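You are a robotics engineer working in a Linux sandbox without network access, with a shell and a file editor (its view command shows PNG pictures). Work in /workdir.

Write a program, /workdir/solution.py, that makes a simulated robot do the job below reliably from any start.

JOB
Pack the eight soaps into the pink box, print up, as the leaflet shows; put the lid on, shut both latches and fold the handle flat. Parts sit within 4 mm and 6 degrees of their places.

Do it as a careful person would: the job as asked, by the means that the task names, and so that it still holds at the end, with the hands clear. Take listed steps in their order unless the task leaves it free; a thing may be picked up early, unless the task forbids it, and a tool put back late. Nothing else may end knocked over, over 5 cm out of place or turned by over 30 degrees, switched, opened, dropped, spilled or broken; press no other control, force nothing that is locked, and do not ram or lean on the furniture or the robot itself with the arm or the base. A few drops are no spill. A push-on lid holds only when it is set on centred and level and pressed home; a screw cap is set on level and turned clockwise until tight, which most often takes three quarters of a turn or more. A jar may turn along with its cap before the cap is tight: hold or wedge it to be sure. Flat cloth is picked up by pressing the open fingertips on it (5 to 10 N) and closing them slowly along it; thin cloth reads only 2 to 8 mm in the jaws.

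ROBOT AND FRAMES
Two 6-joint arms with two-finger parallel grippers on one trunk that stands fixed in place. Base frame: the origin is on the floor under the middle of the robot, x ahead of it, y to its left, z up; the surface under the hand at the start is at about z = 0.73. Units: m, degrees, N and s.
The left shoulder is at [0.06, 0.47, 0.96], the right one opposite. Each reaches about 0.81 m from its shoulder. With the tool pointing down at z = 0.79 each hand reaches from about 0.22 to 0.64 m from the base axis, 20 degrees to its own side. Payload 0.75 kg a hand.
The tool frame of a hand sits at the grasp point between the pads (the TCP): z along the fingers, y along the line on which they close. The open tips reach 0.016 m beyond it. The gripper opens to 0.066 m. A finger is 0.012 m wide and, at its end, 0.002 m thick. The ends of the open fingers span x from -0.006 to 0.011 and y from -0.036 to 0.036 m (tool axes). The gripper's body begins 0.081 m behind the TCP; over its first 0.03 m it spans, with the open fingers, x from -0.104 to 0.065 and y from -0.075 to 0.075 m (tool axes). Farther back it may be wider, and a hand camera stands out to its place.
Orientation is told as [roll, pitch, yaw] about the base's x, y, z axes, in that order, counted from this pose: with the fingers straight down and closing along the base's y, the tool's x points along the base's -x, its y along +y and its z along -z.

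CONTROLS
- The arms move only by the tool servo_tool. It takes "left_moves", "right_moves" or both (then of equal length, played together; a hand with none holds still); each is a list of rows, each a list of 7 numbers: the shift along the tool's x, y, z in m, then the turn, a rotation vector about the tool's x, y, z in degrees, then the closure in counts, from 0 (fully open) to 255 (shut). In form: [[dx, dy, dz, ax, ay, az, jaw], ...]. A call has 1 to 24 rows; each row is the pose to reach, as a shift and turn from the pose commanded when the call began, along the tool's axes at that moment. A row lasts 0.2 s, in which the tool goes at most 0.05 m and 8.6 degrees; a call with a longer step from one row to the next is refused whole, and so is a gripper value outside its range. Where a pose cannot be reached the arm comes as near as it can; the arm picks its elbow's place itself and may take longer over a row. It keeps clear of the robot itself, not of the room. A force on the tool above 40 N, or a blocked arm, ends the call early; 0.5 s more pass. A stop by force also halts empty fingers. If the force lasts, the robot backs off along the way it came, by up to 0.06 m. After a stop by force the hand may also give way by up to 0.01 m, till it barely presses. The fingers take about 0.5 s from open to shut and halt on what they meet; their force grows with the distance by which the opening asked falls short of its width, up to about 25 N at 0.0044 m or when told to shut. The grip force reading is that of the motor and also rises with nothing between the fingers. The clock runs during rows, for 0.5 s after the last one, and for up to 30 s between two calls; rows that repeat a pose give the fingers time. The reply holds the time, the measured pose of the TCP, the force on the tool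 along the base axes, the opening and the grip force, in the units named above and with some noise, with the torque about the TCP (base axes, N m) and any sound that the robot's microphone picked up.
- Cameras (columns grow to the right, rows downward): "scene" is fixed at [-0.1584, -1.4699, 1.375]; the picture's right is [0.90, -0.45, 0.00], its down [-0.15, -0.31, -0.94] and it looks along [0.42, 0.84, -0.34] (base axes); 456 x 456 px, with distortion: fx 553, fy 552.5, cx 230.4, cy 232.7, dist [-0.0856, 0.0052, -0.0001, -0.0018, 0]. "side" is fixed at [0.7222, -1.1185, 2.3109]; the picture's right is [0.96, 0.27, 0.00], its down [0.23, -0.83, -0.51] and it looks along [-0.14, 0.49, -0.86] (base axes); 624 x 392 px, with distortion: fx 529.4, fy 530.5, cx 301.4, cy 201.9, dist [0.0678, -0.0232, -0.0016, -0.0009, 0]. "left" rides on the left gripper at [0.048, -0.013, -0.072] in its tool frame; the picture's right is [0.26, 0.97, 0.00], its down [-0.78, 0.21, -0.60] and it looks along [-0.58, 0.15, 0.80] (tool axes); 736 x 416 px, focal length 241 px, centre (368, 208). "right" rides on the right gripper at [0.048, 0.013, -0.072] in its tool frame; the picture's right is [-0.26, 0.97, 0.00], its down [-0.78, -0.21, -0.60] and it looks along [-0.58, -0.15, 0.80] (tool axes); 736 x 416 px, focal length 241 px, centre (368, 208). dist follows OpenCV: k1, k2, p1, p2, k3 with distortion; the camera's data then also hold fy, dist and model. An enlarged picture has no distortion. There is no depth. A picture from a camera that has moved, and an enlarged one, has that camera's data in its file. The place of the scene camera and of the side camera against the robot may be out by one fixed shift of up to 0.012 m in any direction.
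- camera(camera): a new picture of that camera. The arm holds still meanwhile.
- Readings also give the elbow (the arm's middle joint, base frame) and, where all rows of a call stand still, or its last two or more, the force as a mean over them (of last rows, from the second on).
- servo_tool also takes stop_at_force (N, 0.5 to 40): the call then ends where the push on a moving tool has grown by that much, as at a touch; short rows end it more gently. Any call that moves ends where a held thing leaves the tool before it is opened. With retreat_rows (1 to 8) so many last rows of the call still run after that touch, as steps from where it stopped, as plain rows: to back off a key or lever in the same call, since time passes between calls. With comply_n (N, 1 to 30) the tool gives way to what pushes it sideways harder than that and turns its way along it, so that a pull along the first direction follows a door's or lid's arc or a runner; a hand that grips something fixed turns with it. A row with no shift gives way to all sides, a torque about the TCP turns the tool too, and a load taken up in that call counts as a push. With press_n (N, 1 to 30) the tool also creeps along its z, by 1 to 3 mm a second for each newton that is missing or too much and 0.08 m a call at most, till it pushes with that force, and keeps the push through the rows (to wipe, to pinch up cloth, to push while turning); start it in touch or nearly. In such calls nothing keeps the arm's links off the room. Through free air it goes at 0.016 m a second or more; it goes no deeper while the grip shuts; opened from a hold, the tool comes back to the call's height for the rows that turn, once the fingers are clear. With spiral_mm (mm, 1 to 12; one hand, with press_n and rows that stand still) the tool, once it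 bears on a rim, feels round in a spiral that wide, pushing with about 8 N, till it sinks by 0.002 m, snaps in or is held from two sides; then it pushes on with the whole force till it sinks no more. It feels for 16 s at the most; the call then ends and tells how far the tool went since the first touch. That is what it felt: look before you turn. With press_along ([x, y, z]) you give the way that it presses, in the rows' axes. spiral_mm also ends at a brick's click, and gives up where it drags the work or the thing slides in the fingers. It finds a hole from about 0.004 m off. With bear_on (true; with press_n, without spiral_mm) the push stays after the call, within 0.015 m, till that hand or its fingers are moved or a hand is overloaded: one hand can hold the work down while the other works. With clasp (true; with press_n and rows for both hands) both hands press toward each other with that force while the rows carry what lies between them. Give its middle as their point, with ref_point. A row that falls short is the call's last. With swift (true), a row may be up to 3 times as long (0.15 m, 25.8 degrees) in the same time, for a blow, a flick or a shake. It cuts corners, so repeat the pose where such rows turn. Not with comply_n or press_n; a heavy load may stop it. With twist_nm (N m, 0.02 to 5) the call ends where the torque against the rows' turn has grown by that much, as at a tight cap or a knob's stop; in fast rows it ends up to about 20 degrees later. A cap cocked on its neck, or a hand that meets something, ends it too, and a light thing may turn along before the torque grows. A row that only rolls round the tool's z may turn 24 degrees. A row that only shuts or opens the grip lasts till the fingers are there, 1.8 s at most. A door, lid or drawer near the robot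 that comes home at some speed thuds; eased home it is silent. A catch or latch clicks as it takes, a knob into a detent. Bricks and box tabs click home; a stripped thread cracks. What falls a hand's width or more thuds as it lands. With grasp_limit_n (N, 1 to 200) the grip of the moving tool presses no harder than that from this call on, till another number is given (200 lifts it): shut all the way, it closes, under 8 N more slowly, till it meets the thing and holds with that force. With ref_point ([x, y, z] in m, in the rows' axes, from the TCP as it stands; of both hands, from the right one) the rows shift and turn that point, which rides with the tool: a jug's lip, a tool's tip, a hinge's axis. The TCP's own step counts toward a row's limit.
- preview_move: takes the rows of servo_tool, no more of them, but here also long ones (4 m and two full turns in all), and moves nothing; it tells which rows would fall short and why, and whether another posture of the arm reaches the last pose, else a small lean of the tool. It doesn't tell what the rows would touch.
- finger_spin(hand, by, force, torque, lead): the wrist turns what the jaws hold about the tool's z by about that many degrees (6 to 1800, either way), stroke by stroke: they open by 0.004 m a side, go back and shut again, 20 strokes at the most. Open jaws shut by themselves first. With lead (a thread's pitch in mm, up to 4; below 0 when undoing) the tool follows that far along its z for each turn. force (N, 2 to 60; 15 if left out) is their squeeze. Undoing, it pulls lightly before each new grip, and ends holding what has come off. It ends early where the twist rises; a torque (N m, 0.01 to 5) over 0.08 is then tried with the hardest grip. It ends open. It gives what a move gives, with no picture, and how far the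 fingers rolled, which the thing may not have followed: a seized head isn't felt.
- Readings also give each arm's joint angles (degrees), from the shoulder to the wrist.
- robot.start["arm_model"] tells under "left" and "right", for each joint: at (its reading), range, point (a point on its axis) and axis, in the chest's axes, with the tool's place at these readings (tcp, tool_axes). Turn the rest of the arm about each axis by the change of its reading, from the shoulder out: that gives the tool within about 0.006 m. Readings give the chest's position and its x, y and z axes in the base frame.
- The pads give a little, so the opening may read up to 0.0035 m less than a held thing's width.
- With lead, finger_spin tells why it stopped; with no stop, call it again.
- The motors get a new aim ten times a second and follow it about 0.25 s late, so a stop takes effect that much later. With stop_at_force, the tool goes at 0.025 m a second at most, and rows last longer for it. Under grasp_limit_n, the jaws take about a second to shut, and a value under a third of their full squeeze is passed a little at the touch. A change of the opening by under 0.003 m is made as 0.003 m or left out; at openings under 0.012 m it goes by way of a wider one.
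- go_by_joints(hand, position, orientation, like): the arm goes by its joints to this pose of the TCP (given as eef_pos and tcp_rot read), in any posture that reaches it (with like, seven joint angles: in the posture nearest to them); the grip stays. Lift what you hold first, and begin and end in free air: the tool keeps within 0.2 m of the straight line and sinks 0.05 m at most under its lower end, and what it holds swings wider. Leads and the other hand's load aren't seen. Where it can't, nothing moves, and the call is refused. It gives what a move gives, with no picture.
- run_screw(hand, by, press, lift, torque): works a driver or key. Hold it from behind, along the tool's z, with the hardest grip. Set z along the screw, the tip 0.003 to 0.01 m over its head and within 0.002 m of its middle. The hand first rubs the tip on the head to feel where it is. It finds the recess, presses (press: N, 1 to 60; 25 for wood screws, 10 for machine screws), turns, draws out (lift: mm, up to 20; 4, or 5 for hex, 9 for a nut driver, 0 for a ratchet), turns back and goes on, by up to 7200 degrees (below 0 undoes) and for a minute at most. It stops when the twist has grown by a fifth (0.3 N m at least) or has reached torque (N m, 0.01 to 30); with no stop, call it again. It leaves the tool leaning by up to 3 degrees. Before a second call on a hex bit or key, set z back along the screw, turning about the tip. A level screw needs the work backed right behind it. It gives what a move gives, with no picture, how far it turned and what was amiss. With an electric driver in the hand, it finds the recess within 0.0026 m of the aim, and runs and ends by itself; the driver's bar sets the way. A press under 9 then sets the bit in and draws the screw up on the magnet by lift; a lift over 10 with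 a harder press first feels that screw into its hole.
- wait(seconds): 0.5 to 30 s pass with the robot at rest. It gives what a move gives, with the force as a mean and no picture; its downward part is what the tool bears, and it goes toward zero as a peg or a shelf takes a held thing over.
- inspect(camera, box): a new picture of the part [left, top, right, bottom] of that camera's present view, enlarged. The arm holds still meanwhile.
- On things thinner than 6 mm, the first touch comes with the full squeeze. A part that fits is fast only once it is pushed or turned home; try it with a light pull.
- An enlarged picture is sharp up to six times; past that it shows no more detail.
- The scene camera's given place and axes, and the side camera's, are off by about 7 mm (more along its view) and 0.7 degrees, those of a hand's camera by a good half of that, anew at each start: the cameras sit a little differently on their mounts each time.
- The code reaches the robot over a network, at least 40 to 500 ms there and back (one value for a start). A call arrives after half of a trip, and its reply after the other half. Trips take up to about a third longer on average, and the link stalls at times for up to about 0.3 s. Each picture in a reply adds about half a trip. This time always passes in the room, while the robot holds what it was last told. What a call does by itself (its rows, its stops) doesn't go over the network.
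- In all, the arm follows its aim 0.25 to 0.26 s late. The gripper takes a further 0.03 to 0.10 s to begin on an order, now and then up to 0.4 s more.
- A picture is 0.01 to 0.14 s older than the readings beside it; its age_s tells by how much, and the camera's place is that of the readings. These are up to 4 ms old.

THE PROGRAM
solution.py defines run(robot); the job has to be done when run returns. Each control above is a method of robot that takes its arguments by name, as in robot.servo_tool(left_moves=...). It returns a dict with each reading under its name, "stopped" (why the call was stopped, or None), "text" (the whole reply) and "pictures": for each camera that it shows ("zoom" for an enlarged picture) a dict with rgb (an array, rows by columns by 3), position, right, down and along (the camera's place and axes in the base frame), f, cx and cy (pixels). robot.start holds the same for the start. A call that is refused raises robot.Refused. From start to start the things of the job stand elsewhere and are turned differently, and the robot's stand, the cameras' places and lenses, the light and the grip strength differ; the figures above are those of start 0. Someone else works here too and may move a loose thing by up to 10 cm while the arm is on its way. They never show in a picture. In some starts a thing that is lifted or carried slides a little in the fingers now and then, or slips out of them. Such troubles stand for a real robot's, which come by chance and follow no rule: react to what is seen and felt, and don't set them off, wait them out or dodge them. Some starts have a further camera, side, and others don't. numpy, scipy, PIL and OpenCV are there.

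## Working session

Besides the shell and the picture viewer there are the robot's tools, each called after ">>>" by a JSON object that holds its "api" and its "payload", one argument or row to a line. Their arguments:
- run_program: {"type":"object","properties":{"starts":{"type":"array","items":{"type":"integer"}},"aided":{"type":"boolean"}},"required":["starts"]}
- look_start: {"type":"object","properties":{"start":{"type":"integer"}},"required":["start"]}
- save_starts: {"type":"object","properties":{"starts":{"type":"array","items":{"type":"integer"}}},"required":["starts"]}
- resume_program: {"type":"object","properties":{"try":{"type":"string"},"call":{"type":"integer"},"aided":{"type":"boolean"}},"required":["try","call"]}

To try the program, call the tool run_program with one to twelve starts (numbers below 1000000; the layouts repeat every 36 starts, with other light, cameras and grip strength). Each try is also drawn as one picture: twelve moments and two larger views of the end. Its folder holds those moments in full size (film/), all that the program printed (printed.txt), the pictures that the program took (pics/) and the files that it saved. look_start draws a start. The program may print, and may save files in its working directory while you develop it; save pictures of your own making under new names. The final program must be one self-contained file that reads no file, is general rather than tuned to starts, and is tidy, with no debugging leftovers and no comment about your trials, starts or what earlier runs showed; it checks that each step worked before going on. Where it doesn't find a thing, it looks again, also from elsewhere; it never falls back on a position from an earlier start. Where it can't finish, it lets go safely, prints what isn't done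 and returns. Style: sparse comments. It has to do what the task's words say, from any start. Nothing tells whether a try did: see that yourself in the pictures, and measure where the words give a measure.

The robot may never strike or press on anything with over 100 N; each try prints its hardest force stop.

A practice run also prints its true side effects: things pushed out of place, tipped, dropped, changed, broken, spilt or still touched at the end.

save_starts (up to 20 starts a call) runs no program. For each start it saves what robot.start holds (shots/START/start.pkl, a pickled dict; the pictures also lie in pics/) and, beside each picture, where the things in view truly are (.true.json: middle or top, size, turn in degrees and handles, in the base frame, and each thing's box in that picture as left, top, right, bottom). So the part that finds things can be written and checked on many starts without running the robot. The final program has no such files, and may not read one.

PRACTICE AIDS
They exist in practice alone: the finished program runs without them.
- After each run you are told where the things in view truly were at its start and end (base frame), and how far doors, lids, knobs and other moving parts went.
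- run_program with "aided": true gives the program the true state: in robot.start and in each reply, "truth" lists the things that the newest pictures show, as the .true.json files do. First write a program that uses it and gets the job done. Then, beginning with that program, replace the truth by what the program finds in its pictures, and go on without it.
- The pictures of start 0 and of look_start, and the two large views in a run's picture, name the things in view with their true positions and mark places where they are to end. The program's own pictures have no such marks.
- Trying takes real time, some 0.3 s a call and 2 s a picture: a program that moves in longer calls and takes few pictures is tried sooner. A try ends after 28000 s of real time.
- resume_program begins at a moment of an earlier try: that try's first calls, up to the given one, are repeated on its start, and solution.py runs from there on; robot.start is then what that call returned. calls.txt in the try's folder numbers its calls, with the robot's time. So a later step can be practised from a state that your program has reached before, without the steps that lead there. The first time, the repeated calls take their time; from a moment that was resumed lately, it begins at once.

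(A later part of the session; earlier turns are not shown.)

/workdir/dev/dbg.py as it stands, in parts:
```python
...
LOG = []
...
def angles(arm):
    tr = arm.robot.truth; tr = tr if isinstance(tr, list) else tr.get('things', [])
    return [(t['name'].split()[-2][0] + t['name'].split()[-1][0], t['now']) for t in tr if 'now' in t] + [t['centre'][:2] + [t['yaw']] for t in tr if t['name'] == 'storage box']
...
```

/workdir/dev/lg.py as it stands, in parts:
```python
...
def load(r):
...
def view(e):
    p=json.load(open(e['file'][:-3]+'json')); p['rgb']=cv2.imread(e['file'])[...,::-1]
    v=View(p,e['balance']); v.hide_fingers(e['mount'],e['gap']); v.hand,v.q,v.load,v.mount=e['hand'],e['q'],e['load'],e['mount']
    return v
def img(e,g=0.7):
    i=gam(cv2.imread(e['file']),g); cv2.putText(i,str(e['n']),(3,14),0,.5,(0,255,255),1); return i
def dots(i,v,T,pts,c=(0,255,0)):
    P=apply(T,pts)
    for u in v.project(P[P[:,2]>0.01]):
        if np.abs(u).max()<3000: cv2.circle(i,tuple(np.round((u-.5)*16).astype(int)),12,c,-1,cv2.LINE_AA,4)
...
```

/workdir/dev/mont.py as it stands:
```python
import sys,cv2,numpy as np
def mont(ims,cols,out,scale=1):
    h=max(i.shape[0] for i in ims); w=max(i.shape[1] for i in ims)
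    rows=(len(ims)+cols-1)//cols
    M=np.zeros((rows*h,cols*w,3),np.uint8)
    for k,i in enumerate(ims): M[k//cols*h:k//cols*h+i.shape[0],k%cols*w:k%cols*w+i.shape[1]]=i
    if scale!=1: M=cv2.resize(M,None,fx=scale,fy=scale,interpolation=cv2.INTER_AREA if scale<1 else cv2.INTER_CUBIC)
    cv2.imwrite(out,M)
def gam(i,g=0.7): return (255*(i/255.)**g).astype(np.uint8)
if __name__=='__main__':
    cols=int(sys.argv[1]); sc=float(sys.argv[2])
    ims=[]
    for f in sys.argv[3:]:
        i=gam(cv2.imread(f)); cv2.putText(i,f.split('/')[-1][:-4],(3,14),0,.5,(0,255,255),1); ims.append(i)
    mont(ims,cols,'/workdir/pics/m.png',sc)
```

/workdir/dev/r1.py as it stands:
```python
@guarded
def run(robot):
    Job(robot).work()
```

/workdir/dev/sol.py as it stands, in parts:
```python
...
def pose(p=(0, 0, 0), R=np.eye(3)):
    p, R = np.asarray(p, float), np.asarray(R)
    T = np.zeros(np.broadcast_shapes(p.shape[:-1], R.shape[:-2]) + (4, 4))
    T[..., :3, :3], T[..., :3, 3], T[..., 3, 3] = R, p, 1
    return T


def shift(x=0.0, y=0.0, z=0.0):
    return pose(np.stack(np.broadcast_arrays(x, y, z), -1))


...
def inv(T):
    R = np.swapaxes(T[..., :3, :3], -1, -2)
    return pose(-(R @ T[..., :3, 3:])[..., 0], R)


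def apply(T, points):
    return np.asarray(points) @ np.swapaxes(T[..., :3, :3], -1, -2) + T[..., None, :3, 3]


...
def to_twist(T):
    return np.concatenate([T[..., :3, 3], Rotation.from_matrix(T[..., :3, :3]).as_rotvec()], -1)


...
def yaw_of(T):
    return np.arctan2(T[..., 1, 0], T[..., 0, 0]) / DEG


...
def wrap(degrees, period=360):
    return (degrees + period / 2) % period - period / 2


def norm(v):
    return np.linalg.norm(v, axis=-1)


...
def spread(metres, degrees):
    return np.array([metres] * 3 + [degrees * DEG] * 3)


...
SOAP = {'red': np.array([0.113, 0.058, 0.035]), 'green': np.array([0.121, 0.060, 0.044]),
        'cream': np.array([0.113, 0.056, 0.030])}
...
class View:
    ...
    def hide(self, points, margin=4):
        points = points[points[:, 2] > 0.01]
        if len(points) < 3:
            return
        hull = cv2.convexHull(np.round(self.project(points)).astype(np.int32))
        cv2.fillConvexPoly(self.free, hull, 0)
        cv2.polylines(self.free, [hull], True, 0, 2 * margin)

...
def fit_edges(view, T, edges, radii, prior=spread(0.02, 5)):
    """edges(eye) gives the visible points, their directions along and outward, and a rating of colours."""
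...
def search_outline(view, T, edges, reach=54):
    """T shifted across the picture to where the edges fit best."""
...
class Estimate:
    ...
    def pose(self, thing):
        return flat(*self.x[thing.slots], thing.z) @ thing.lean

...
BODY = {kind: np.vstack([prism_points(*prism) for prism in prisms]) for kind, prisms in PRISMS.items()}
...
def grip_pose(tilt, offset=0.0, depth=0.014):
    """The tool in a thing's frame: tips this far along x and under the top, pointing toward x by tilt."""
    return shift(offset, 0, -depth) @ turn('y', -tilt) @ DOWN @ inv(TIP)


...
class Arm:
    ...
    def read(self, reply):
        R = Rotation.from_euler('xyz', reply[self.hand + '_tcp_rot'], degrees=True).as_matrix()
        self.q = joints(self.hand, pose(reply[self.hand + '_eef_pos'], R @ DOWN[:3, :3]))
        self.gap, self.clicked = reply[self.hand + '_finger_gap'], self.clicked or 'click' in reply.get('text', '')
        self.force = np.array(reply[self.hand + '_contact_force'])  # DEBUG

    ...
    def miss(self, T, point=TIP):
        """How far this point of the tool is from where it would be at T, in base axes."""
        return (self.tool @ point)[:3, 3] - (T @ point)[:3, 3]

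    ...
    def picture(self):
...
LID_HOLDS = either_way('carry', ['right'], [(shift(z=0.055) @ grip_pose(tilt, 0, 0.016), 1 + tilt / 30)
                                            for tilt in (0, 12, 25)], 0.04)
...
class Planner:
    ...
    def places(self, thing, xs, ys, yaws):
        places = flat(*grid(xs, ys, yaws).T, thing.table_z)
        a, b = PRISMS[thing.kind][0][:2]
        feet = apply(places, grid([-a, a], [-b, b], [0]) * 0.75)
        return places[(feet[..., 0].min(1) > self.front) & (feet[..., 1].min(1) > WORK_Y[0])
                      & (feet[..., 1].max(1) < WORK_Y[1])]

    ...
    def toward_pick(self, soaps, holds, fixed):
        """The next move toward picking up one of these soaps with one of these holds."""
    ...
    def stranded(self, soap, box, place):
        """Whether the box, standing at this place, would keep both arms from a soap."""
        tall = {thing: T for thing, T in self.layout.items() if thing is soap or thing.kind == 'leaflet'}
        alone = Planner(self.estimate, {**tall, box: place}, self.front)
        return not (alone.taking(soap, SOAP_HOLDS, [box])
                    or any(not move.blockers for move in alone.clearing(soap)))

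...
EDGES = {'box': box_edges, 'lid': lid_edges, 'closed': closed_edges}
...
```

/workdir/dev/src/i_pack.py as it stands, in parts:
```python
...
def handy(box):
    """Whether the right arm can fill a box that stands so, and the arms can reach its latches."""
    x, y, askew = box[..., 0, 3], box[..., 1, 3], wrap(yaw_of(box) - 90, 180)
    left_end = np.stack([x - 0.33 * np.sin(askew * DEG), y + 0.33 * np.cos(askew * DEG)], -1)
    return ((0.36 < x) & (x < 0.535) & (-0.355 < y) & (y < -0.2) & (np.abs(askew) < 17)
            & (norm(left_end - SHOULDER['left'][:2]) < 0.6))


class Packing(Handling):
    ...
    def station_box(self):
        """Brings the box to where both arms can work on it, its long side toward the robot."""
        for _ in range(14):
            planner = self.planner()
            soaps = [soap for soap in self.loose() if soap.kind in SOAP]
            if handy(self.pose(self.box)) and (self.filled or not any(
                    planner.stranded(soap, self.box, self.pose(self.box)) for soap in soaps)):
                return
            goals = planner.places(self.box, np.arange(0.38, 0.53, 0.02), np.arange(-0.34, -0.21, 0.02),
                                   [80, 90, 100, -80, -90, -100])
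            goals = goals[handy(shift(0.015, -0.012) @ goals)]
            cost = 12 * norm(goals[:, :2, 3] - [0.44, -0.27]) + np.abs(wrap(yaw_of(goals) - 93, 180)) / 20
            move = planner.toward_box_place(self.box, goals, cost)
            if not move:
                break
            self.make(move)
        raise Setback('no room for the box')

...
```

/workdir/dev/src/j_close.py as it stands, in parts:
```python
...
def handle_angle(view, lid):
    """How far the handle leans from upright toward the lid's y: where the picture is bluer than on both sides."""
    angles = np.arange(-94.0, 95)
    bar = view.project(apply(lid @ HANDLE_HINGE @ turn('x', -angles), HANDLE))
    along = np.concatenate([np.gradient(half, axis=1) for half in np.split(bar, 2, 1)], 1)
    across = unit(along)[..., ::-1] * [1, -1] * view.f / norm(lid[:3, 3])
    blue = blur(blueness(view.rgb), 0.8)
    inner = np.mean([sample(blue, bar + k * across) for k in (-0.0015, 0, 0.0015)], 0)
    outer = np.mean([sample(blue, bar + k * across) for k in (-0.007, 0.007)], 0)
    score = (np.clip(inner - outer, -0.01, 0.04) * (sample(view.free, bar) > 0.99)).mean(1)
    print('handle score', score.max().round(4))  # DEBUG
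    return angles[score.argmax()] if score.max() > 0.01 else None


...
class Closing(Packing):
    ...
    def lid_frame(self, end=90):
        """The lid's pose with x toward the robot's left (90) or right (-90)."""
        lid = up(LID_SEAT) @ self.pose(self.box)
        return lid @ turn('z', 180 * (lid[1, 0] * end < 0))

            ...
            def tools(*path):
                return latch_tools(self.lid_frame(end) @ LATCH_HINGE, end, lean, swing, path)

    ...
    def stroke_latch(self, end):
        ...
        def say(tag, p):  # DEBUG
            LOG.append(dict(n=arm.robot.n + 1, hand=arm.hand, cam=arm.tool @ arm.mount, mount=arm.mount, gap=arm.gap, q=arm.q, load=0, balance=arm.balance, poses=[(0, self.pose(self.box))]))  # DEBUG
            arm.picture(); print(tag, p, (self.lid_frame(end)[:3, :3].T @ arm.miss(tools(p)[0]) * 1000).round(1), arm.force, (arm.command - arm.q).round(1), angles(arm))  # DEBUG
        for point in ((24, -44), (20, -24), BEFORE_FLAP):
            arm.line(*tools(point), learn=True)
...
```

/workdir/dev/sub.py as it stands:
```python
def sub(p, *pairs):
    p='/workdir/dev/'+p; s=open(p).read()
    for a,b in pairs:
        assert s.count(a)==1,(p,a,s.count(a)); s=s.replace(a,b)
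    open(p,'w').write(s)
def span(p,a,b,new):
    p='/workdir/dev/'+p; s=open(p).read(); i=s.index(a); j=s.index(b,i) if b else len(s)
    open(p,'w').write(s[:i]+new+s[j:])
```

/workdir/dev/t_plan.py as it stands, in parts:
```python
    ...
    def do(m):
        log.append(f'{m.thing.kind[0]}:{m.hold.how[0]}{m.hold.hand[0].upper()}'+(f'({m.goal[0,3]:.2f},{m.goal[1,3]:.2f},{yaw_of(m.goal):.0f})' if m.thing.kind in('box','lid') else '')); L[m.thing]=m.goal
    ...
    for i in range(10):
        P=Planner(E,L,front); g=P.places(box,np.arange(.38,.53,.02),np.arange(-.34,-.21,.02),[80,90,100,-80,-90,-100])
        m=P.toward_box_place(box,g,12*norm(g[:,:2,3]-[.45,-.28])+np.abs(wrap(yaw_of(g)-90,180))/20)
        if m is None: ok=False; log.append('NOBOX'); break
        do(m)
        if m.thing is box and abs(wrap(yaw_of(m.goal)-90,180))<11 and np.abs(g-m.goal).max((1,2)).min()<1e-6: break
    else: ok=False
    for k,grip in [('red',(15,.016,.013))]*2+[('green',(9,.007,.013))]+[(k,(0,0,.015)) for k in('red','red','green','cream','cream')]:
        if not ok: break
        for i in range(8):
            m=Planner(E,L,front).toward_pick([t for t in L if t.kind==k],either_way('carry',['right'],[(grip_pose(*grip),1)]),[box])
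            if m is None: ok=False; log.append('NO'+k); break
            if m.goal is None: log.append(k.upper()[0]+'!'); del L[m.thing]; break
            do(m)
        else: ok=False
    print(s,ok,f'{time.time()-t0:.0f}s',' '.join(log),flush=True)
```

```bash
cd /workdir/dev && python - <<'E'
from sub import *
sub('src/i_pack.py',
 ("(-0.355 < y)","(-0.335 < y)"),("< 0.6))","< 0.592))"),
 ("[80, 90, 100, -80, -90, -100])","[82, 90, 98, -82, -90, -98])"),
 ("np.arange(-0.34, -0.21, 0.02)","np.arange(-0.32, -0.21, 0.02)"),
 ("[0.44, -0.27]) + np.abs(wrap(yaw_of(goals) - 93, 180))","[0.43, -0.27]) + np.abs(wrap(yaw_of(goals) - 95, 180))"))
sub('src/j_close.py',("> 0.01 else None","> 0.006 else None"),
 ("""            LOG.append(dict(n=arm.robot.n + 1, hand=arm.hand, cam=arm.tool @ arm.mount, mount=arm.mount, gap=arm.gap, q=arm.q, load=0, balance=arm.balance, poses=[(0, self.pose(self.box))]))  # DEBUG
            arm.picture(); print(tag, p, (self.lid_frame(end)[:3, :3].T @ arm.miss(tools(p)[0]) * 1000).round(1), arm.force, (arm.command - arm.q).round(1), angles(arm))  # DEBUG
""","""            print(tag, p, (self.lid_frame(end)[:3, :3].T @ arm.miss(tools(p)[0]) * 1000).round(1), arm.force, (arm.command - arm.q).round(1))  # DEBUG
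"""))
s=open('t_plan.py').read()
s=s.replace("g=P.places(box,np.arange(.38,.53,.02),np.arange(-.34,-.21,.02),[80,90,100,-80,-90,-100])","g=P.places(box,np.arange(.38,.53,.02),np.arange(-.32,-.21,.02),[82,90,98,-82,-90,-98]); g=g[handy(shift(.015,-.012)@g)]\n        if handy(L[box]) and not any(P.stranded(t,box,L[box]) for t in L if t.kind in SOAP): break")
s=s.replace("12*norm(g[:,:2,3]-[.45,-.28])+np.abs(wrap(yaw_of(g)-90,180))/20","12*norm(g[:,:2,3]-[.43,-.27])+np.abs(wrap(yaw_of(g)-95,180))/20")
s=s.replace("        if m.thing is box and abs(wrap(yaw_of(m.goal)-90,180))<11 and np.abs(g-m.goal).max((1,2)).min()<1e-6: break\n","")
s=s.replace("    print(s,ok,","""    for i in range(8):
        if not ok: break
        m=Planner(E,L,front).toward_pick([t for t in L if t.kind=='lid'],LID_HOLDS,[box])
        if m is None: ok=False; log.append('NOLID'); break
        if m.goal is None: break
        do(m)
    print(s,ok,""")
open('t_plan.py','w').write(s)
E
cd .. && python dev/build.py dev/dbg.py dev/r1.py && (python dev/t_plan.py $(seq 0 17) > /tmp/p1.txt & python dev/t_plan.py $(seq 18 35) > /tmp/p2.txt; wait; cat /tmp/p1.txt /tmp/p2.txt)
```

```text
Still running in the background as job /tmp/bash_jobs.1000/7827588ed226 (pid 4005).
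```

```bash
cat /tmp/p1.txt /tmp/p2.txt; uptime
```

```text
0 True 28s b:sR(0.48,-0.28,98) R! r:cL R! g:cL G! r:cL R! r:dL R! g:cR G! c:cL C! c:dL c:cL C!
1 True 46s b:sR(0.42,-0.26,-82) R! r:cL R! g:cL G! r:cL R! r:dL R! g:cL G! c:cL C! c:cL C!
2 True 24s b:sR(0.50,-0.22,-82) R! r:cL R! g:cL G! r:cL R! r:cL R! g:dR G! c:cL C! c:dL c:cL C!
3 True 28s r:cR b:sR(0.44,-0.28,98) R! R! G! r:cL R! r:cR R! g:cL G! c:cL C! c:cL C!
4 True 18s R! R! G! r:cL R! r:dL R! g:cL G! c:cL C! c:dL C!
5 True 30s b:sR(0.46,-0.28,98) R! r:cL R! G! r:cL R! r:cL R! g:cL G! c:cL C! c:dL C!
6 True 21s R! r:cL R! G! r:cL R! r:cL R! g:cL G! c:cL C! c:cL C!
7 True 33s R! r:cL R! g:cL G! r:cL R! r:dR R! g:dR G! c:cL C! c:cL C!
8 True 15s R! R! G! r:cL R! r:cL R! g:cL G! c:cL C! c:cL C!
9 True 45s b:sR(0.46,-0.30,98) R! r:cL R! g:cL G! r:cL R! r:dR R! g:cR G! c:cL C! c:cL C!
10 True 30s r:cR b:sR(0.44,-0.28,98) R! r:cL R! g:cL G! r:cL R! r:cL R! g:cR G! c:cL C! c:dL c:cL C!
11 True 51s g:cR b:sR(0.44,-0.28,-82) g:cR r:cL R! r:dL R! G! c:cL r:dR r:cL R! c:cL r:dR r:cL R! g:cL G! c:cL C! c:dL c:cL C!
12 True 17s b:sR(0.44,-0.26,-82) R! r:cL R! G! r:cL R! r:cR R! g:cL G! c:cL C! c:cL C!
13 True 50s b:sR(0.42,-0.26,-82) r:cL R! r:cL R! g:cL G! r:dL r:cL R! r:dL R! g:cL G! C! c:cL C!
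14 True 70s b:sR(0.38,-0.32,98) r:cL R! r:cL R! G! r:cR R! r:dL R! g:cL G! c:cL C! c:cL C!
15 True 33s b:sR(0.44,-0.26,-82) R! r:cL R! G! r:dL R! r:dL R! g:cL G! c:cL C! c:dL c:cL C!
16 True 32s b:sR(0.44,-0.28,98) R! R! g:cL G! r:cL R! r:dL r:cR R! g:cR G! c:cL C! c:cL C!
18 True 25s r:cR b:sR(0.42,-0.26,98) R! R! G! r:cL R! r:cL R! g:cL G! c:cL C! c:cL C!
19 True 23s b:sR(0.44,-0.26,-82) r:dR R! g:cL r:cL R! g:cL G! r:cL R! r:dL R! g:cL G! c:cL C! c:dL c:cL C!
20 True 32s b:sR(0.44,-0.26,-82) R! r:cL R! G! r:cL R! r:cR R! g:cL G! c:cL C! c:cL C!
21 True 27s b:sR(0.44,-0.26,98) R! r:cL R! G! r:cL R! r:dL R! g:cL G! c:cL C! c:cL C!
22 True 49s b:sR(0.44,-0.32,98) r:cL R! r:cL R! G! r:cL R! r:dL R! g:cL G! c:cL C! c:cR C!
23 False 33s r:cL r:cL c:cL c:dL NOBOX
24 True 28s b:sR(0.44,-0.32,98) R! r:cL R! g:cR G! r:cL R! r:cL R! g:cL G! C! c:cL C!
25 True 28s b:sR(0.44,-0.26,-82) r:cL R! r:cL R! G! r:cL R! r:cR R! g:cL G! c:cL C! c:cL C!
26 True 44s b:sR(0.48,-0.28,98) R! r:cL R! g:cL G! r:cL R! r:dL R! g:cR G! c:cL C! c:dL C!
27 True 34s b:sR(0.42,-0.26,-82) r:cL R! r:cL R! g:cL G! r:cL R! r:dR R! g:cL G! c:cL C! c:cL C!
28 False 29s g:cL r:cL r:dL NOBOX
29 True 24s b:sR(0.44,-0.26,98) R! r:cL R! G! r:cL R! r:cL R! g:cL G! c:cL C! c:cL C!
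30 True 21s R! r:cL R! G! r:cL R! r:dR r:cR R! g:cL G! c:cL C! c:cL C!
31 True 24s b:sR(0.40,-0.22,98) r:cL R! r:cL R! g:cL G! r:cL R! r:dL r:cL R! g:cL G! c:cL C! c:dL C!
32 True 27s b:sR(0.44,-0.28,98) R! r:cL R! G! r:cL R! r:dL r:cL R! g:cL G! c:cL C! c:cL C!
33 True 49s b:sR(0.44,-0.32,98) R! r:cR R! G! r:dR R! r:dL R! g:cL G! c:cL C! c:dL C!
34 True 34s b:sR(0.40,-0.22,-90) r:cL R! r:cL R! g:cL G! r:cL R! r:cL R! g:cL G! c:cL C! c:cL C!
35 True 26s r:cR b:sR(0.42,-0.26,-82) R! r:cL R! G! R! r:cR R! g:cL G! c:cL C! c:cL C!
 01:27:04 up  2:19,  0 users,  load average: 1.63, 1.67, 0.95
```

>>> {"api": "run_program", "payload": {
  "starts": [8,0,21],
  "aided": true
}}

```text
start 8: the program ran to its end; ended at 326 s after 200 calls; force stops 0; side effects: none; picture: runs/021_start8/film.png
truly, at the start (base frame, m): storage box middle [0.428, -0.265, 0.805], turned -95.0 degrees; soap pack middle [0.286, 0.204, 0.747], turned -72.0 degrees; soap pack middle [0.547, -0.012, 0.747], turned 169.0 degrees; soap pack middle [0.595, 0.177, 0.745], turned -91.0 degrees; soap pack middle [0.264, -0.014, 0.752], turned -96.0 degrees; soap pack middle [0.474, 0.204, 0.752], turned -102.0 degrees; soap pack middle [0.389, 0.01, 0.747], turned -153.0 degrees; soap pack middle [0.61, -0.31, 0.747], turned 89.0 degrees; soap pack middle [0.375, 0.168, 0.745], turned -89.0 degrees; soap box lid middle [0.512, -0.666, 0.741], turned 172.0 degrees; pink box right latch middle [0.414, -0.42, 0.841], turned to 168.0 degrees (shut 0.0, open 168.0)
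truly, at the end (base frame, m): storage box middle [0.428, -0.265, 0.805], turned -95.0 degrees; soap pack middle [0.421, -0.336, 0.785], turned -5.0 degrees; soap pack middle [0.547, -0.012, 0.747], turned 169.0 degrees; soap pack middle [0.595, 0.177, 0.745], turned -91.0 degrees; soap pack middle [0.428, -0.265, 0.755], turned 175.0 degrees; soap pack middle [0.474, 0.204, 0.752], turned -102.0 degrees; soap pack middle [0.422, -0.336, 0.75], turned 176.0 degrees; soap pack middle [0.435, -0.192, 0.75], turned -5.0 degrees; soap pack middle [0.375, 0.168, 0.745], turned -89.0 degrees; soap box lid middle [0.512, -0.666, 0.741], turned 172.0 degrees; pink box right latch middle [0.414, -0.42, 0.841], turned to 168.0 degrees (shut 0.0, open 168.0); soap lid carry handle middle [0.512, -0.666, 0.773], turned to 90.0 degrees (shut 0.0, open 90.0)
truly, parts that move: pink box right latch turns from 0 (shut) to 168 (open) degrees: 168 at the start, 168 to 168 on the way, 168 at the end; soap lid carry handle turns from 0 (shut) to 90 (open) degrees: 90 at the start, 90 to 90 on the way, 90 at the end; pink box left latch turns from 0 (shut) to 168 (open) degrees: 168 at the start, 168 to 168 on the way, 168 at the end

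   [105] r sees r0.94  
   [110] r sees   tip in red [ 16.1   0.1 -12.9] [ -0.1 -14.9   0.2]
   [112] r sees b0.83  tip in red [ 16.2   0.1 -12.9] [ -0.3 -14.9   0.2]
placing 1 [12.  0.] 0.0053
   [118] r sees   tip in red [ 16.    0.1 -11.7] [  0.1 -12.6  -0.1]
placing 1 [11.  0.] 0.0049
settled [0.2 0.2 2.3] [ 0.3 -0.2  4.3]
   [123] r sees b0.94 r0.82 r0.83  
PACKED 1 True True [-0.6 -2.3] -0.3 true (array([-0.6, -2.3, -0.5]), np.float64(0.0))
-- checkpoint 123 cpu 9 wall 124
   [126] r sees g0.96  
   [132] r sees   tip in green [ -7.8  -0.3 -13.7] [   0.4   -8.6 -179.7]
   [134] r sees b0.86  tip in green [ -7.3  -0.2 -10.8] [   0.    -5.6 -179.7]
placing 2 [0. 0.] 0.007
   [142] r sees r0.93  tip in green [ -7.5  -0.2 -10.9] [   0.4   -6.  -179.5]
settled [-0.1 -0.2  0.4] [-0.5  0.9  0.7]
   [146] r sees b0.95 r0.81 r0.83 g0.85  
PACKED 2 True True [0.3 0.3] 0.4 true (array([0., 0., 0.]), np.float64(0.0))
-- checkpoint 146 cpu 9 wall 149
move red carry left [0.289 0.204] [0.29 0.02] -30.0
   [149] l sees  lost:r 
Setback: the red soap is not where it was
   [152] l sees b0.98 r0.85 g0.90 c0.92 c0.89 r0.92  
move red carry left [0.275 0.283] [0.27 0.02] -90.0
   [154] l sees r0.95  
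   [164] l sees   tip in red [  0.9   0.1 -17.6] [ 0.3 -0.3 -0.3]
   [166] l sees   tip in red [  0.9  -0.  -17.5] [ 0.  -0.4 -0.5]
   [174] r sees r0.73  
   [183] r sees   tip in red [  1.1   0.2 -17.1] [-0.  -0.3  0.2]
   [186] r sees b0.84  tip in red [  1.2   0.2 -17.2] [-0.  -0.6  0.3]
placing 3 [-6.  0.] 0.0057
   [194] r sees   tip in red [  1.2   0.2 -17.1] [ 0.  -0.6  0.3]
settled [ 0.2 -0.2  1.2] [-0.1 -0.1  3.5]
   [198] r sees b0.95 r0.82 r0.81 g0.86  
PACKED 3 True True [-0.  -0.2] -0.1 true (array([ 0.8,  0.3, -0.5]), np.float64(0.0))
-- checkpoint 198 cpu 17 wall 210
regrip [10.    12.     0.005] -0.001748712572072042
Setback: the fingers have no room at the red soap
regrip [10.    12.     0.005] -0.001748712572072042
Setback: the fingers have no room at the red soap
regrip [10.    12.     0.005] -0.001748712572072042
Setback: the fingers have no room at the red soap
regrip [10.    12.     0.005] -0.001748712572072042
Setback: the fingers have no room at the red soap
regrip [10.    12.     0.005] -0.001748712572072042
Setback: the fingers have no room at the red soap
regrip [10.    12.     0.005] -0.001748712572072042
Setback: the fingers have no room at the red soap
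Not done: packing the soaps, putting the lid on, shutting the latches, folding the handle

start 0: the program ran to its end; ended at 624 s after 337 calls; force stops 0; side effects: none; picture: runs/021_start0/film.png
truly, at the start (base frame, m): storage box middle [0.607, -0.239, 0.805], turned -43.0 degrees; soap pack middle [0.333, 0.2, 0.747], turned 78.0 degrees; soap pack middle [0.338, 0.059, 0.747], turned -73.0 degrees; soap pack middle [0.643, 0.22, 0.745], turned -110.0 degrees; soap pack middle [0.327, -0.117, 0.752], turned 87.0 degrees; soap pack middle [0.531, 0.225, 0.752], turned -99.0 degrees; soap pack middle [0.461, 0.044, 0.747], turned -79.0 degrees; soap pack middle [0.612, 0.039, 0.747], turned -75.0 degrees; soap pack middle [0.435, 0.21, 0.745], turned -105.0 degrees; soap box lid middle [0.479, -0.554, 0.741], turned -173.0 degrees; pink box left latch middle [0.494, -0.132, 0.841], turned to 168.0 degrees (shut 0.0, open 168.0)
truly, at the end (base frame, m): storage box middle [0.477, -0.257, 0.805], turned -90.0 degrees; soap pack middle [0.476, -0.328, 0.75], turned 0.0 degrees; soap pack middle [0.476, -0.187, 0.75], turned -179.0 degrees; soap pack middle [0.643, 0.22, 0.745], turned -110.0 degrees; soap pack middle [0.327, -0.117, 0.752], turned 87.0 degrees; soap pack middle [0.476, -0.257, 0.755], turned -180.0 degrees; soap pack middle [0.477, -0.188, 0.785], turned 0.0 degrees; soap pack middle [0.476, -0.329, 0.785], turned 180.0 degrees; soap pack middle [0.435, 0.21, 0.745], turned -105.0 degrees; soap box lid middle [0.479, -0.554, 0.741], turned -173.0 degrees; pink box right latch middle [0.476, -0.413, 0.841], turned to 167.9 degrees (shut 0.0, open 168.0); soap lid carry handle middle [0.478, -0.554, 0.773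], turned to 90.0 degrees (shut 0.0, open 90.0)
truly, parts that move: pink box left latch turns from 0 (shut) to 168 (open) degrees: 168 at the start, 167.9 to 168 on the way, 167.9 at the end; pink box right latch turns from 0 (shut) to 168 (open) degrees: 168 at the start, 167.9 to 168 on the way, 167.9 at the end; soap lid carry handle turns from 0 (shut) to 90 (open) degrees: 90 at the start, 90 to 90 on the way, 90 at the end
8  
   [215] r sees   tip in red [ -3.8   0.4 -14.8] [0.7 0.7 0. ]
   [218] r sees b0.84  tip in red [ -3.8   0.3 -14.9] [ 0.5  0.5 -0. ]
placing 3 [4. 0.] 0.0053
   [223] r sees r0.95 g0.78  tip in red [ -3.9   0.3 -14.8] [ 0.6  0.6 -0. ]
settled [ 0.1 -0.5  1.7] [-1.4 -0.4 -0.9]
   [228] r sees b0.92 r0.83 r0.82 g0.85 l1.00  
PACKED 3 True True [ 0.1 -1.1] -0.1 true (array([ 0. , -1. , -0.5]), np.float64(0.0))
-- checkpoint 228 cpu 24 wall 244
move red drag left [0.622 0.04 ] [ 0.422 -0.005] -75.0
   [231] l sees r0.91  
   [237] l sees   
   [242] r sees r0.94  
Setback: the red soap lies elsewhere
move red carry left [0.47  0.019] [0.35 0.02] 0.0
   [247] l sees r0.87  
   [255] l sees   tip in red [  1.2  -0.  -15.2] [  0.4 -13.9  -0.3]
   [257] l sees   tip in red [  1.3  -0.  -15.3] [  0.5 -14.   -0.4]
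   [265] r sees r0.90  
   [274] r sees   tip in red [  0.5   0.  -13.6] [   0.4   -1.1 -179.9]
   [277] r sees b0.83  tip in red [  0.8  -0.  -13.3] [ -0.1  -0.6 179.8]
placing 4 [3. 0.] 0.0044
   [285] r sees   tip in red [  0.4   0.  -13.7] [   0.1   -1.3 -180. ]
settled [-0.4  2.   1.2] [0.  1.5 3. ]
   [287] r sees   tip in red [  0.5   0.  -13.8] [   0.1   -1.1 -180. ]
settled [-0.5 -0.4  1.2] [-0.3  2.4  3.8]
   [291] r sees b0.93 r0.83 r0.84 g0.84 l0.94  
PACKED 4 True True [-0.9 -0.2] 0.2 true (array([-1. , -1. , -0.5]), np.float64(0.0))
-- checkpoint 291 cpu 29 wall 320
move green carry right [ 0.335 -0.116] [ 0.35 -0.06] 180.0
   [295] r sees   
Setback: the green soap is not where it was
   [300] r sees b0.95 r0.85 r0.88 g0.80 c0.93 g0.86  
move green carry right [ 0.331 -0.111] [ 0.35 -0.06] 180.0
   [304] r sees   
Setback: the green soap is not where it was
   [308] r sees b0.99 r0.85 r0.89 g0.80 c0.93 g0.87  
move green carry right [ 0.331 -0.111] [ 0.35 -0.06] 180.0
   [312] r sees   
Setback: the green soap is not where it was
   [316] r sees b0.97 r0.85 r0.88 g0.80 c0.92 g0.87  
move green carry right [ 0.331 -0.111] [ 0.35 -0.06] 180.0
   [320] r sees   
Setback: the green soap is not where it was
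   [323] r sees b0.99 r0.85 r0.89 g0.80 c0.93 g0.87  
move green carry right [ 0.331 -0.111] [ 0.35 -0.06] 180.0
   [327] r sees   
Setback: the green soap is not where it was
   [331] r sees b0.99 r0.84 r0.89 g0.80 c0.93 g0.87  
move green carry right [ 0.331 -0.111] [ 0.35 -0.06] 180.0
   [335] r sees   
Setback: the green soap is not where it was
Not done: packing the soaps, putting the lid on, shutting the latches, folding the handle

start 21: the program ran to its end; ended at 1139 s after 755 calls; force stops 0; side effects: none; picture: runs/021_start21/film.png
truly, at the start (base frame, m): storage box middle [0.459, -0.231, 0.805], turned 161.0 degrees; soap pack middle [0.288, 0.239, 0.747], turned -120.0 degrees; soap pack middle [0.471, 0.041, 0.747], turned -89.0 degrees; soap pack middle [0.595, 0.173, 0.745], turned -62.0 degrees; soap pack middle [0.285, 0.05, 0.752], turned -87.0 degrees; soap pack middle [0.479, 0.213, 0.752], turned -91.0 degrees; soap pack middle [0.384, 0.024, 0.747], turned -81.0 degrees; soap pack middle [0.583, -0.043, 0.747], turned 0.0 degrees; soap pack middle [0.386, 0.19, 0.745], turned 90.0 degrees; soap box lid middle [0.539, -0.634, 0.741], turned -12.0 degrees; pink box right latch middle [0.312, -0.18, 0.841], turned to 168.0 degrees (shut 0.0, open 168.0); pink box left latch middle [0.606, -0.283, 0.841], turned to 168.0 degrees (shut 0.0, open 168.0)
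truly, at the end (base frame, m): storage box middle [0.429, -0.266, 0.805], turned 99.0 degrees; soap pack middle [0.441, -0.336, 0.75], turned -171.0 degrees; soap pack middle [0.419, -0.195, 0.785], turned -169.0 degrees; soap pack middle [0.44, -0.335, 0.818], turned -171.0 degrees; soap pack middle [0.43, -0.266, 0.755], turned -171.0 degrees; soap pack middle [0.43, -0.267, 0.799], turned 9.0 degrees; soap pack middle [0.421, -0.196, 0.75], turned -170.0 degrees; soap pack middle [0.42, -0.197, 0.818], turned 9.0 degrees; soap box lid middle [0.565, -0.629, 0.741], turned -147.0 degrees; pink box left latch middle [0.452, -0.42, 0.841], turned to 167.8 degrees (shut 0.0, open 168.0); soap lid carry handle middle [0.565, -0.628, 0.773], turned to 88.6 degrees (shut 0.0, open 90.0)
truly, parts that move: pink box right latch turns from 0 (shut) to 168 (open) degrees: 168 at the start, 167.8 to 168 on the way, 167.8 at the end; pink box left latch turns from 0 (shut) to 168 (open) degrees: 168 at the start, 167.8 to 168 on the way, 167.8 at the end; soap lid carry handle turns from 0 (shut) to 90 (open) degrees: 90 at the start, 83.3 to 91.9 on the way, 88.6 at the end
ve cream carry left [0.6   0.178] [ 0.37 -0.02] -30.0
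   [530] l sees c0.88  
   [541] l sees   tip in cream [  2.6  -0.  -19.1] [ -0.1 -15.5   0.4]
   [543] l sees   tip in cream [  2.7   0.  -12.7] [ -0.5 -16.4  -0.1]
   [552] r sees c0.96  
   [562] r sees   tip in cream [  2.2  -0.1 -19.4] [  0.4  -0.2 178.5]
   [565] r sees   tip in cream [  2.4  -0.1 -19.3] [  0.2   0.5 178.5]
Setback: the box is not where it was
   [567] r sees  lost:b tip in cream [  2.4  -0.1 -19.3] [  0.2   0.5 178.5]
   [571] r sees  lost:b tip in cream [  2.2  -0.1 -19.5] [  0.2  -0.1 178.6]
   [576] r sees b0.88 r0.86 g0.87 c0.90 c0.98  
   [579] r sees c0.96  
   [591] r sees   tip in cream [  1.8  -0.1 -16.9] [  -0.1   -0.3 -179.7]
   [594] r sees b0.87  tip in cream [  2.1  -0.1 -16.7] [  -0.2    0.2 -179.7]
placing 7 [0. 0.] 0.0044
   [600] r sees   tip in cream [  2.2  -0.1 -16.4] [  -0.2    0.2 -179.8]
settled [0.6 0.  1.7] [-0.1  0.9  0.6]
   [604] r sees b0.94 g0.85 c0.92  
PACKED 7 True True [0.5 0.7] 0.2 true (array([0.1, 1.1, 0. ]), np.float64(0.0))
-- checkpoint 604 cpu 54 wall 627
   [606] r sees b0.88 g0.83 c0.92 c0.89  
   [608] r sees   
   [610] r sees   
   [617] r sees   NOT IN HAND
   [618] r sees   NOT IN HAND
Setback: the lid is not seen in the fingers
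   [621] r sees   NOT IN HAND
   [624] r sees   NOT IN HAND
   [629] r sees b0.92 g0.85 c0.91  
   [632] r sees   
   [641] r sees   NOT IN HAND
   [642] r sees   NOT IN HAND
Setback: the lid is not seen in the fingers
   [646] r sees   NOT IN HAND
   [648] r sees   NOT IN HAND
   [654] r sees b0.89 g0.84 c0.91  
   [656] r sees   
   [667] r sees   NOT IN HAND
   [668] r sees   NOT IN HAND
Setback: the lid is not seen in the fingers
   [671] r sees   NOT IN HAND
   [674] r sees   NOT IN HAND
   [679] r sees b0.92 g0.84 c0.92  
   [682] r sees   
   [691] r sees   NOT IN HAND
   [692] r sees   NOT IN HAND
Setback: the lid is not seen in the fingers
   [697] r sees   NOT IN HAND
   [700] r sees   NOT IN HAND
   [706] r sees b0.92 g0.84 c0.92  
   [710] r sees   
   [716] r sees   NOT IN HAND
   [717] r sees   NOT IN HAND
Setback: the lid is not seen in the fingers
   [721] r sees   NOT IN HAND
   [726] r sees   NOT IN HAND
   [732] r sees b0.92 g0.84 c0.92  
   [735] r sees   
   [743] r sees   NOT IN HAND
   [744] r sees   NOT IN HAND
Setback: the lid is not seen in the fingers
   [748] r sees   NOT IN HAND
   [750] r sees   NOT IN HAND
Not done: putting the lid on, shutting the latches, folding the handle
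```

```bash
cd /workdir && tail -1 /tmp/p1.txt && cat dev/lg.py && grep -h -E "placing|PACKED|settled" runs/021_start*/printed.txt | cut -c1-150 && cd dev && python lg.py 021_start0 2 0.7 295 300 && cp ../pics/m.png ../pics/m1.png; python lg.py 021_start21 2 0.7 565 608 610 617
```

```text
17 True 30s c:cR b:sR(0.44,-0.26,-82) R! r:cL R! G! r:cL R! r:cR R! g:cL G! C! c:cL C!
import sys,os,pickle,glob,json
sys.path.insert(0,'/workdir/dev')
from sol import *
from mont import mont,gam
np.set_printoptions(suppress=True, precision=4, linewidth=170)
def rundir(r): return glob.glob(f'/workdir/runs/{r}*')[0]
def load(r):
    d=rundir(r); L=pickle.load(open(d+'/log.pkl','rb'))
    calls=[l.split() for l in open(d+'/calls.txt') if l[0].isdigit()]
    cams=[int(c[0]) for c in calls if c[3] in('camera','inspect')]
    files=sorted((f for f in glob.glob(d+'/pics/*.png') if not os.path.basename(f).startswith('000')),key=lambda f:int(os.path.basename(f).split('_')[0]))
    m=dict(zip(cams[::-1],files[::-1])); off=0
    off=cams[-1]-max(e['n'] for e in L) if int(calls[-1][0])>L[-1]['n']+60 else 0
    for e in L: e['file']=m.get(e['n']+off)
    return {e['n']:e for e in L}
def view(e):
    p=json.load(open(e['file'][:-3]+'json')); p['rgb']=cv2.imread(e['file'])[...,::-1]
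    v=View(p,e['balance']); v.hide_fingers(e['mount'],e['gap']); v.hand,v.q,v.load,v.mount=e['hand'],e['q'],e['load'],e['mount']
    return v
def img(e,g=0.7):
    i=gam(cv2.imread(e['file']),g); cv2.putText(i,str(e['n']),(3,14),0,.5,(0,255,255),1); return i
def dots(i,v,T,pts,c=(0,255,0)):
    P=apply(T,pts)
    for u in v.project(P[P[:,2]>0.01]):
        if np.abs(u).max()<3000: cv2.circle(i,tuple(np.round((u-.5)*16).astype(int)),12,c,-1,cv2.LINE_AA,4)
if __name__=='__main__':
    L=load(sys.argv[1]); mont([img(L[int(n)]) for n in sys.argv[4:]],int(sys.argv[2]),'/workdir/pics/m.png',float(sys.argv[3]))
placing 0 [-11.   0.] 0.0048
settled [-0.1  1.7  1.5] [-1.2 -0.7 -0.4]
settled [0.3 0.5 1.1] [-0.7 -0.2  0.7]
PACKED 0 True True [-0.9 -0.6] 1.0 true (array([-1. , -1. , -0.5]), np.float64(1.0))
placing 1 [-11.   0.] 0.0043
settled [-0.1  0.7  3.2] [ 0.3  0.1 -0.4]
PACKED 1 True True [-0.5 -0. ] 0.4 true (array([-1. ,  0. , -0.5]), np.float64(0.0))
placing 2 [0. 0.] 0.0086
settled [-1.3  2.5  0.5] [-1.4  0.1 -1.3]
settled [-0.   0.   0.1] [ 1.  -0.6  1.3]
PACKED 2 True True [-0.2  0.4] 0.4 true (array([0., 0., 0.]), np.float64(1.0))
placing 3 [4. 0.] 0.0053
settled [ 0.1 -0.5  1.7] [-1.4 -0.4 -0.9]
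PACKED 3 True True [ 0.1 -1.1] -0.1 true (array([ 0. , -1. , -0.5]), np.float64(0.0))
placing 4 [3. 0.] 0.0044
settled [-0.4  2.   1.2] [0.  1.5 3. ]
settled [-0.5 -0.4  1.2] [-0.3  2.4  3.8]
PACKED 4 True True [-0.9 -0.2] 0.2 true (array([-1. , -1. , -0.5]), np.float64(0.0))
placing 0 [-11.   0.] 0.0027
settled [0.2 0.6 2. ] [-0.2 -0.1 -0.5]
PACKED 0 True True [ 1.9 -0.4] 1.3 true (array([ 1.9, -1.4, -0.5]), np.float64(1.0))
placing 1 [11.  0.] 0.0018
settled [0.1 0.2 1.2] [0.  2.1 5.2]
PACKED 1 True True [0.6 0.1] 0.8 true (array([-0.1,  0.1, -0.5]), np.float64(0.0))
placing 2 [0. 0.] 0.0104
settled [1.6 0.2 3.1] [ 0.8  0.1 -0.9]
settled [ 0.3 -0.5  0.4] [ 1.2 -0.5  0.8]
PACKED 2 True True [0.4 0.3] 0.3 true (array([0., 0., 0.]), np.float64(0.0))
placing 3 [-4.  0.] 0.0046
settled [0.8 0.1 0.5] [0.8 0.8 2.8]
PACKED 3 True True [ 0.6 -2. ] 0.9 true (array([ 0.8, -2.3, -0.5]), np.float64(0.0))
placing 4 [4. 0.] 0.0058
placing 4 [2. 0.] 0.0045
settled [ 1.8 -0.2  1.5] [-2.6  1.3 14.2]
settled [ 0.4 -0.4  0.5] [-2.8 -0.5 11.5]
PACKED 4 True True [0.8 1.2] 0.4 true (array([ 0.1,  1.1, -0.5]), np.float64(0.0))
placing 5 [0. 0.] 0.0338
settled [-0.4  1.6  0.2] [0.3 4.4 6.6]
settled [1.4 1.8 2.2] [ 1.1  0.1 -2.2]
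settled [ 0.3 -0.8  2.2] [-1.2 -1.1 -3.1]
PACKED 5 True True [ 0.5 -0.7] 0.0 true (array([ 0.8, -1.1,  0. ]), np.float64(0.0))
placing 6 [1. 0.] 0.0049
settled [ 0.3 -0.9  1.2] [ 0.8 -0.2  9.2]
PACKED 6 True True [ 1.1 -1.4] -0.1 true (array([ 1.9, -1.4,  0. ]), np.float64(0.0))
placing 7 [0. 0.] 0.0044
settled [0.6 0.  1.7] [-0.1  0.9  0.6]
PACKED 7 True True [0.5 0.7] 0.2 true (array([0.1, 1.1, 0. ]), np.float64(0.0))
placing 0 [12.  0.] 0.0046
settled [0.4 0.6 1.4] [0.6 2.7 2.4]
PACKED 0 True True [-0.2  0.3] 1.0 true (array([-0.2,  0.3, -0.5]), np.float64(1.0))
placing 1 [12.  0.] 0.0053
placing 1 [11.  0.] 0.0049
settled [0.2 0.2 2.3] [ 0.3 -0.2  4.3]
PACKED 1 True True [-0.6 -2.3] -0.3 true (array([-0.6, -2.3, -0.5]), np.float64(0.0))
placing 2 [0. 0.] 0.007
settled [-0.1 -0.2  0.4] [-0.5  0.9  0.7]
PACKED 2 True True [0.3 0.3] 0.4 true (array([0., 0., 0.]), np.float64(0.0))
placing 3 [-6.  0.] 0.0057
settled [ 0.2 -0.2  1.2] [-0.1 -0.1  3.5]
PACKED 3 True True [-0.  -0.2] -0.1 true (array([ 0.8,  0.3, -0.5]), np.float64(0.0))
```

View /workdir/pics/m1.png

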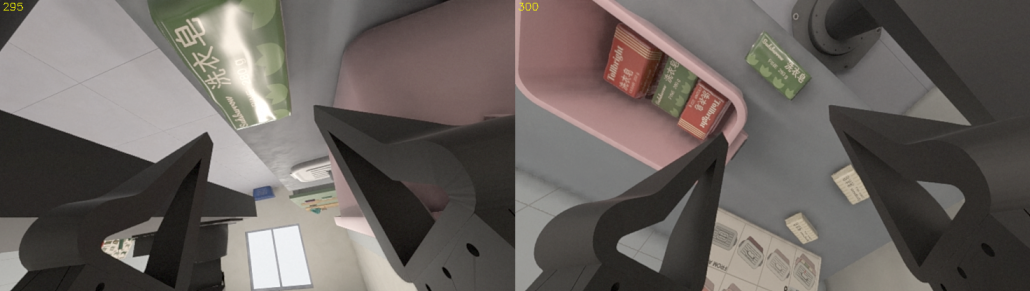

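View /workdir/pics/m.png

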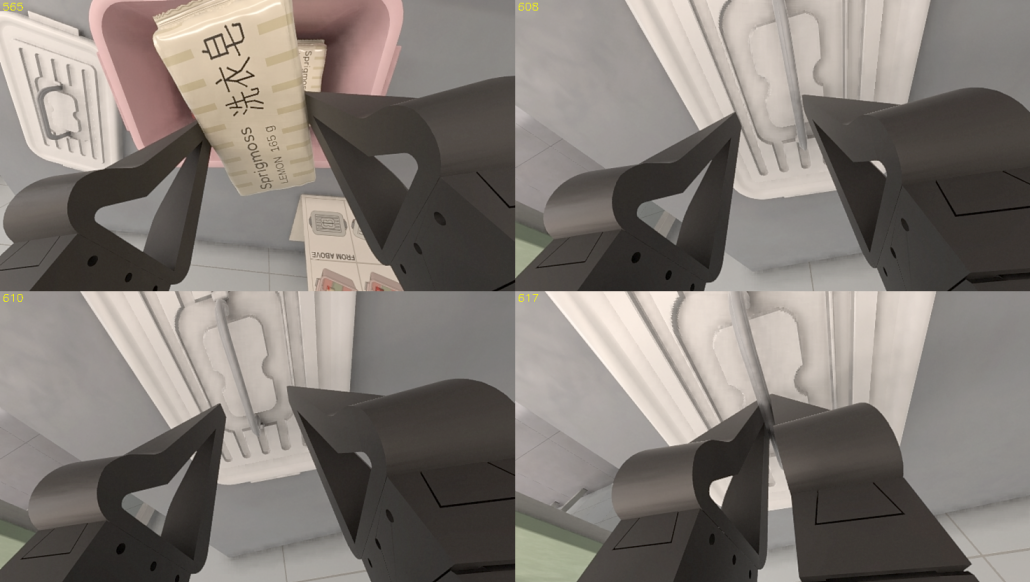

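```bash
cd /workdir/dev && cat > t26.py <<'E'
from lg import *
L=load('021_start21'); out=[]
for n,shape,idx in ((565,'box',0),(608,'lid',1),(610,'lid',1),(617,'lid',1)):
    e=L[n]; v=view(e); T=inv(e['cam'])@e['poses'][idx][1]
    if n==617: T=inv(L[610]['cam'])@L[610]['poses'][1][1]; T=inv(e['mount'])@grip_pose(25,0,.016)@np.eye(4); T=inv(e['mount'])@inv(shift(z=.055)@grip_pose(25,0,.016))
    if n==565: v.hide(apply(inv(e['mount'])@e['grasp'],BODY['cream']),5)
    ed=EDGES[shape]; i=img(e)
    for radii,T0 in (((6,4,3,3),T),((12,8,6,4,3,3),T),((12,8,6,4,3,3),search_outline(v,T,ed))):
        s=fit_edges(v,T0,ed,radii); print(n,s and (round(s.match,2),round(s.seen,2),(to_twist(inv(T)@s.T)/spread(.001,1)).round(1)))
    dots(i,v,T,ed(inv(T)[:3,3])[0],(0,0,255))
    if s: dots(i,v,s.T,ed(inv(s.T)[:3,3])[0])
    out.append(i)
mont(out,2,'/workdir/pics/m.png',0.9)
E
python t26.py
```

```text
565 (np.float64(0.79), np.float64(0.22), array([ 0.2, -0.2, -0.3,  0.1, -0.3,  0. ]))
565 (np.float64(0.79), np.float64(0.22), array([ 0.2, -0.2, -0.3,  0.1, -0.3,  0. ]))
565 (np.float64(0.79), np.float64(0.22), array([ 0.2, -0.2, -0.3,  0.1, -0.3,  0. ]))
608 None
608 None
608 (np.float64(1.0), np.float64(0.25), array([  2.8, -10.9,   2.8,  -0.3,   0.3,  -0.6]))
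610 (np.float64(1.0), np.float64(0.25), array([ 1.9, -0.3,  0.6,  0. ,  0.3,  0. ]))
610 (np.float64(1.0), np.float64(0.25), array([ 1.8, -0.3,  0.6,  0.1,  0.3,  0. ]))
610 (np.float64(1.0), np.float64(0.25), array([ 1.7, -0.1,  0.7, -0.2,  0.3,  0. ]))
617 None
617 None
617 None
```

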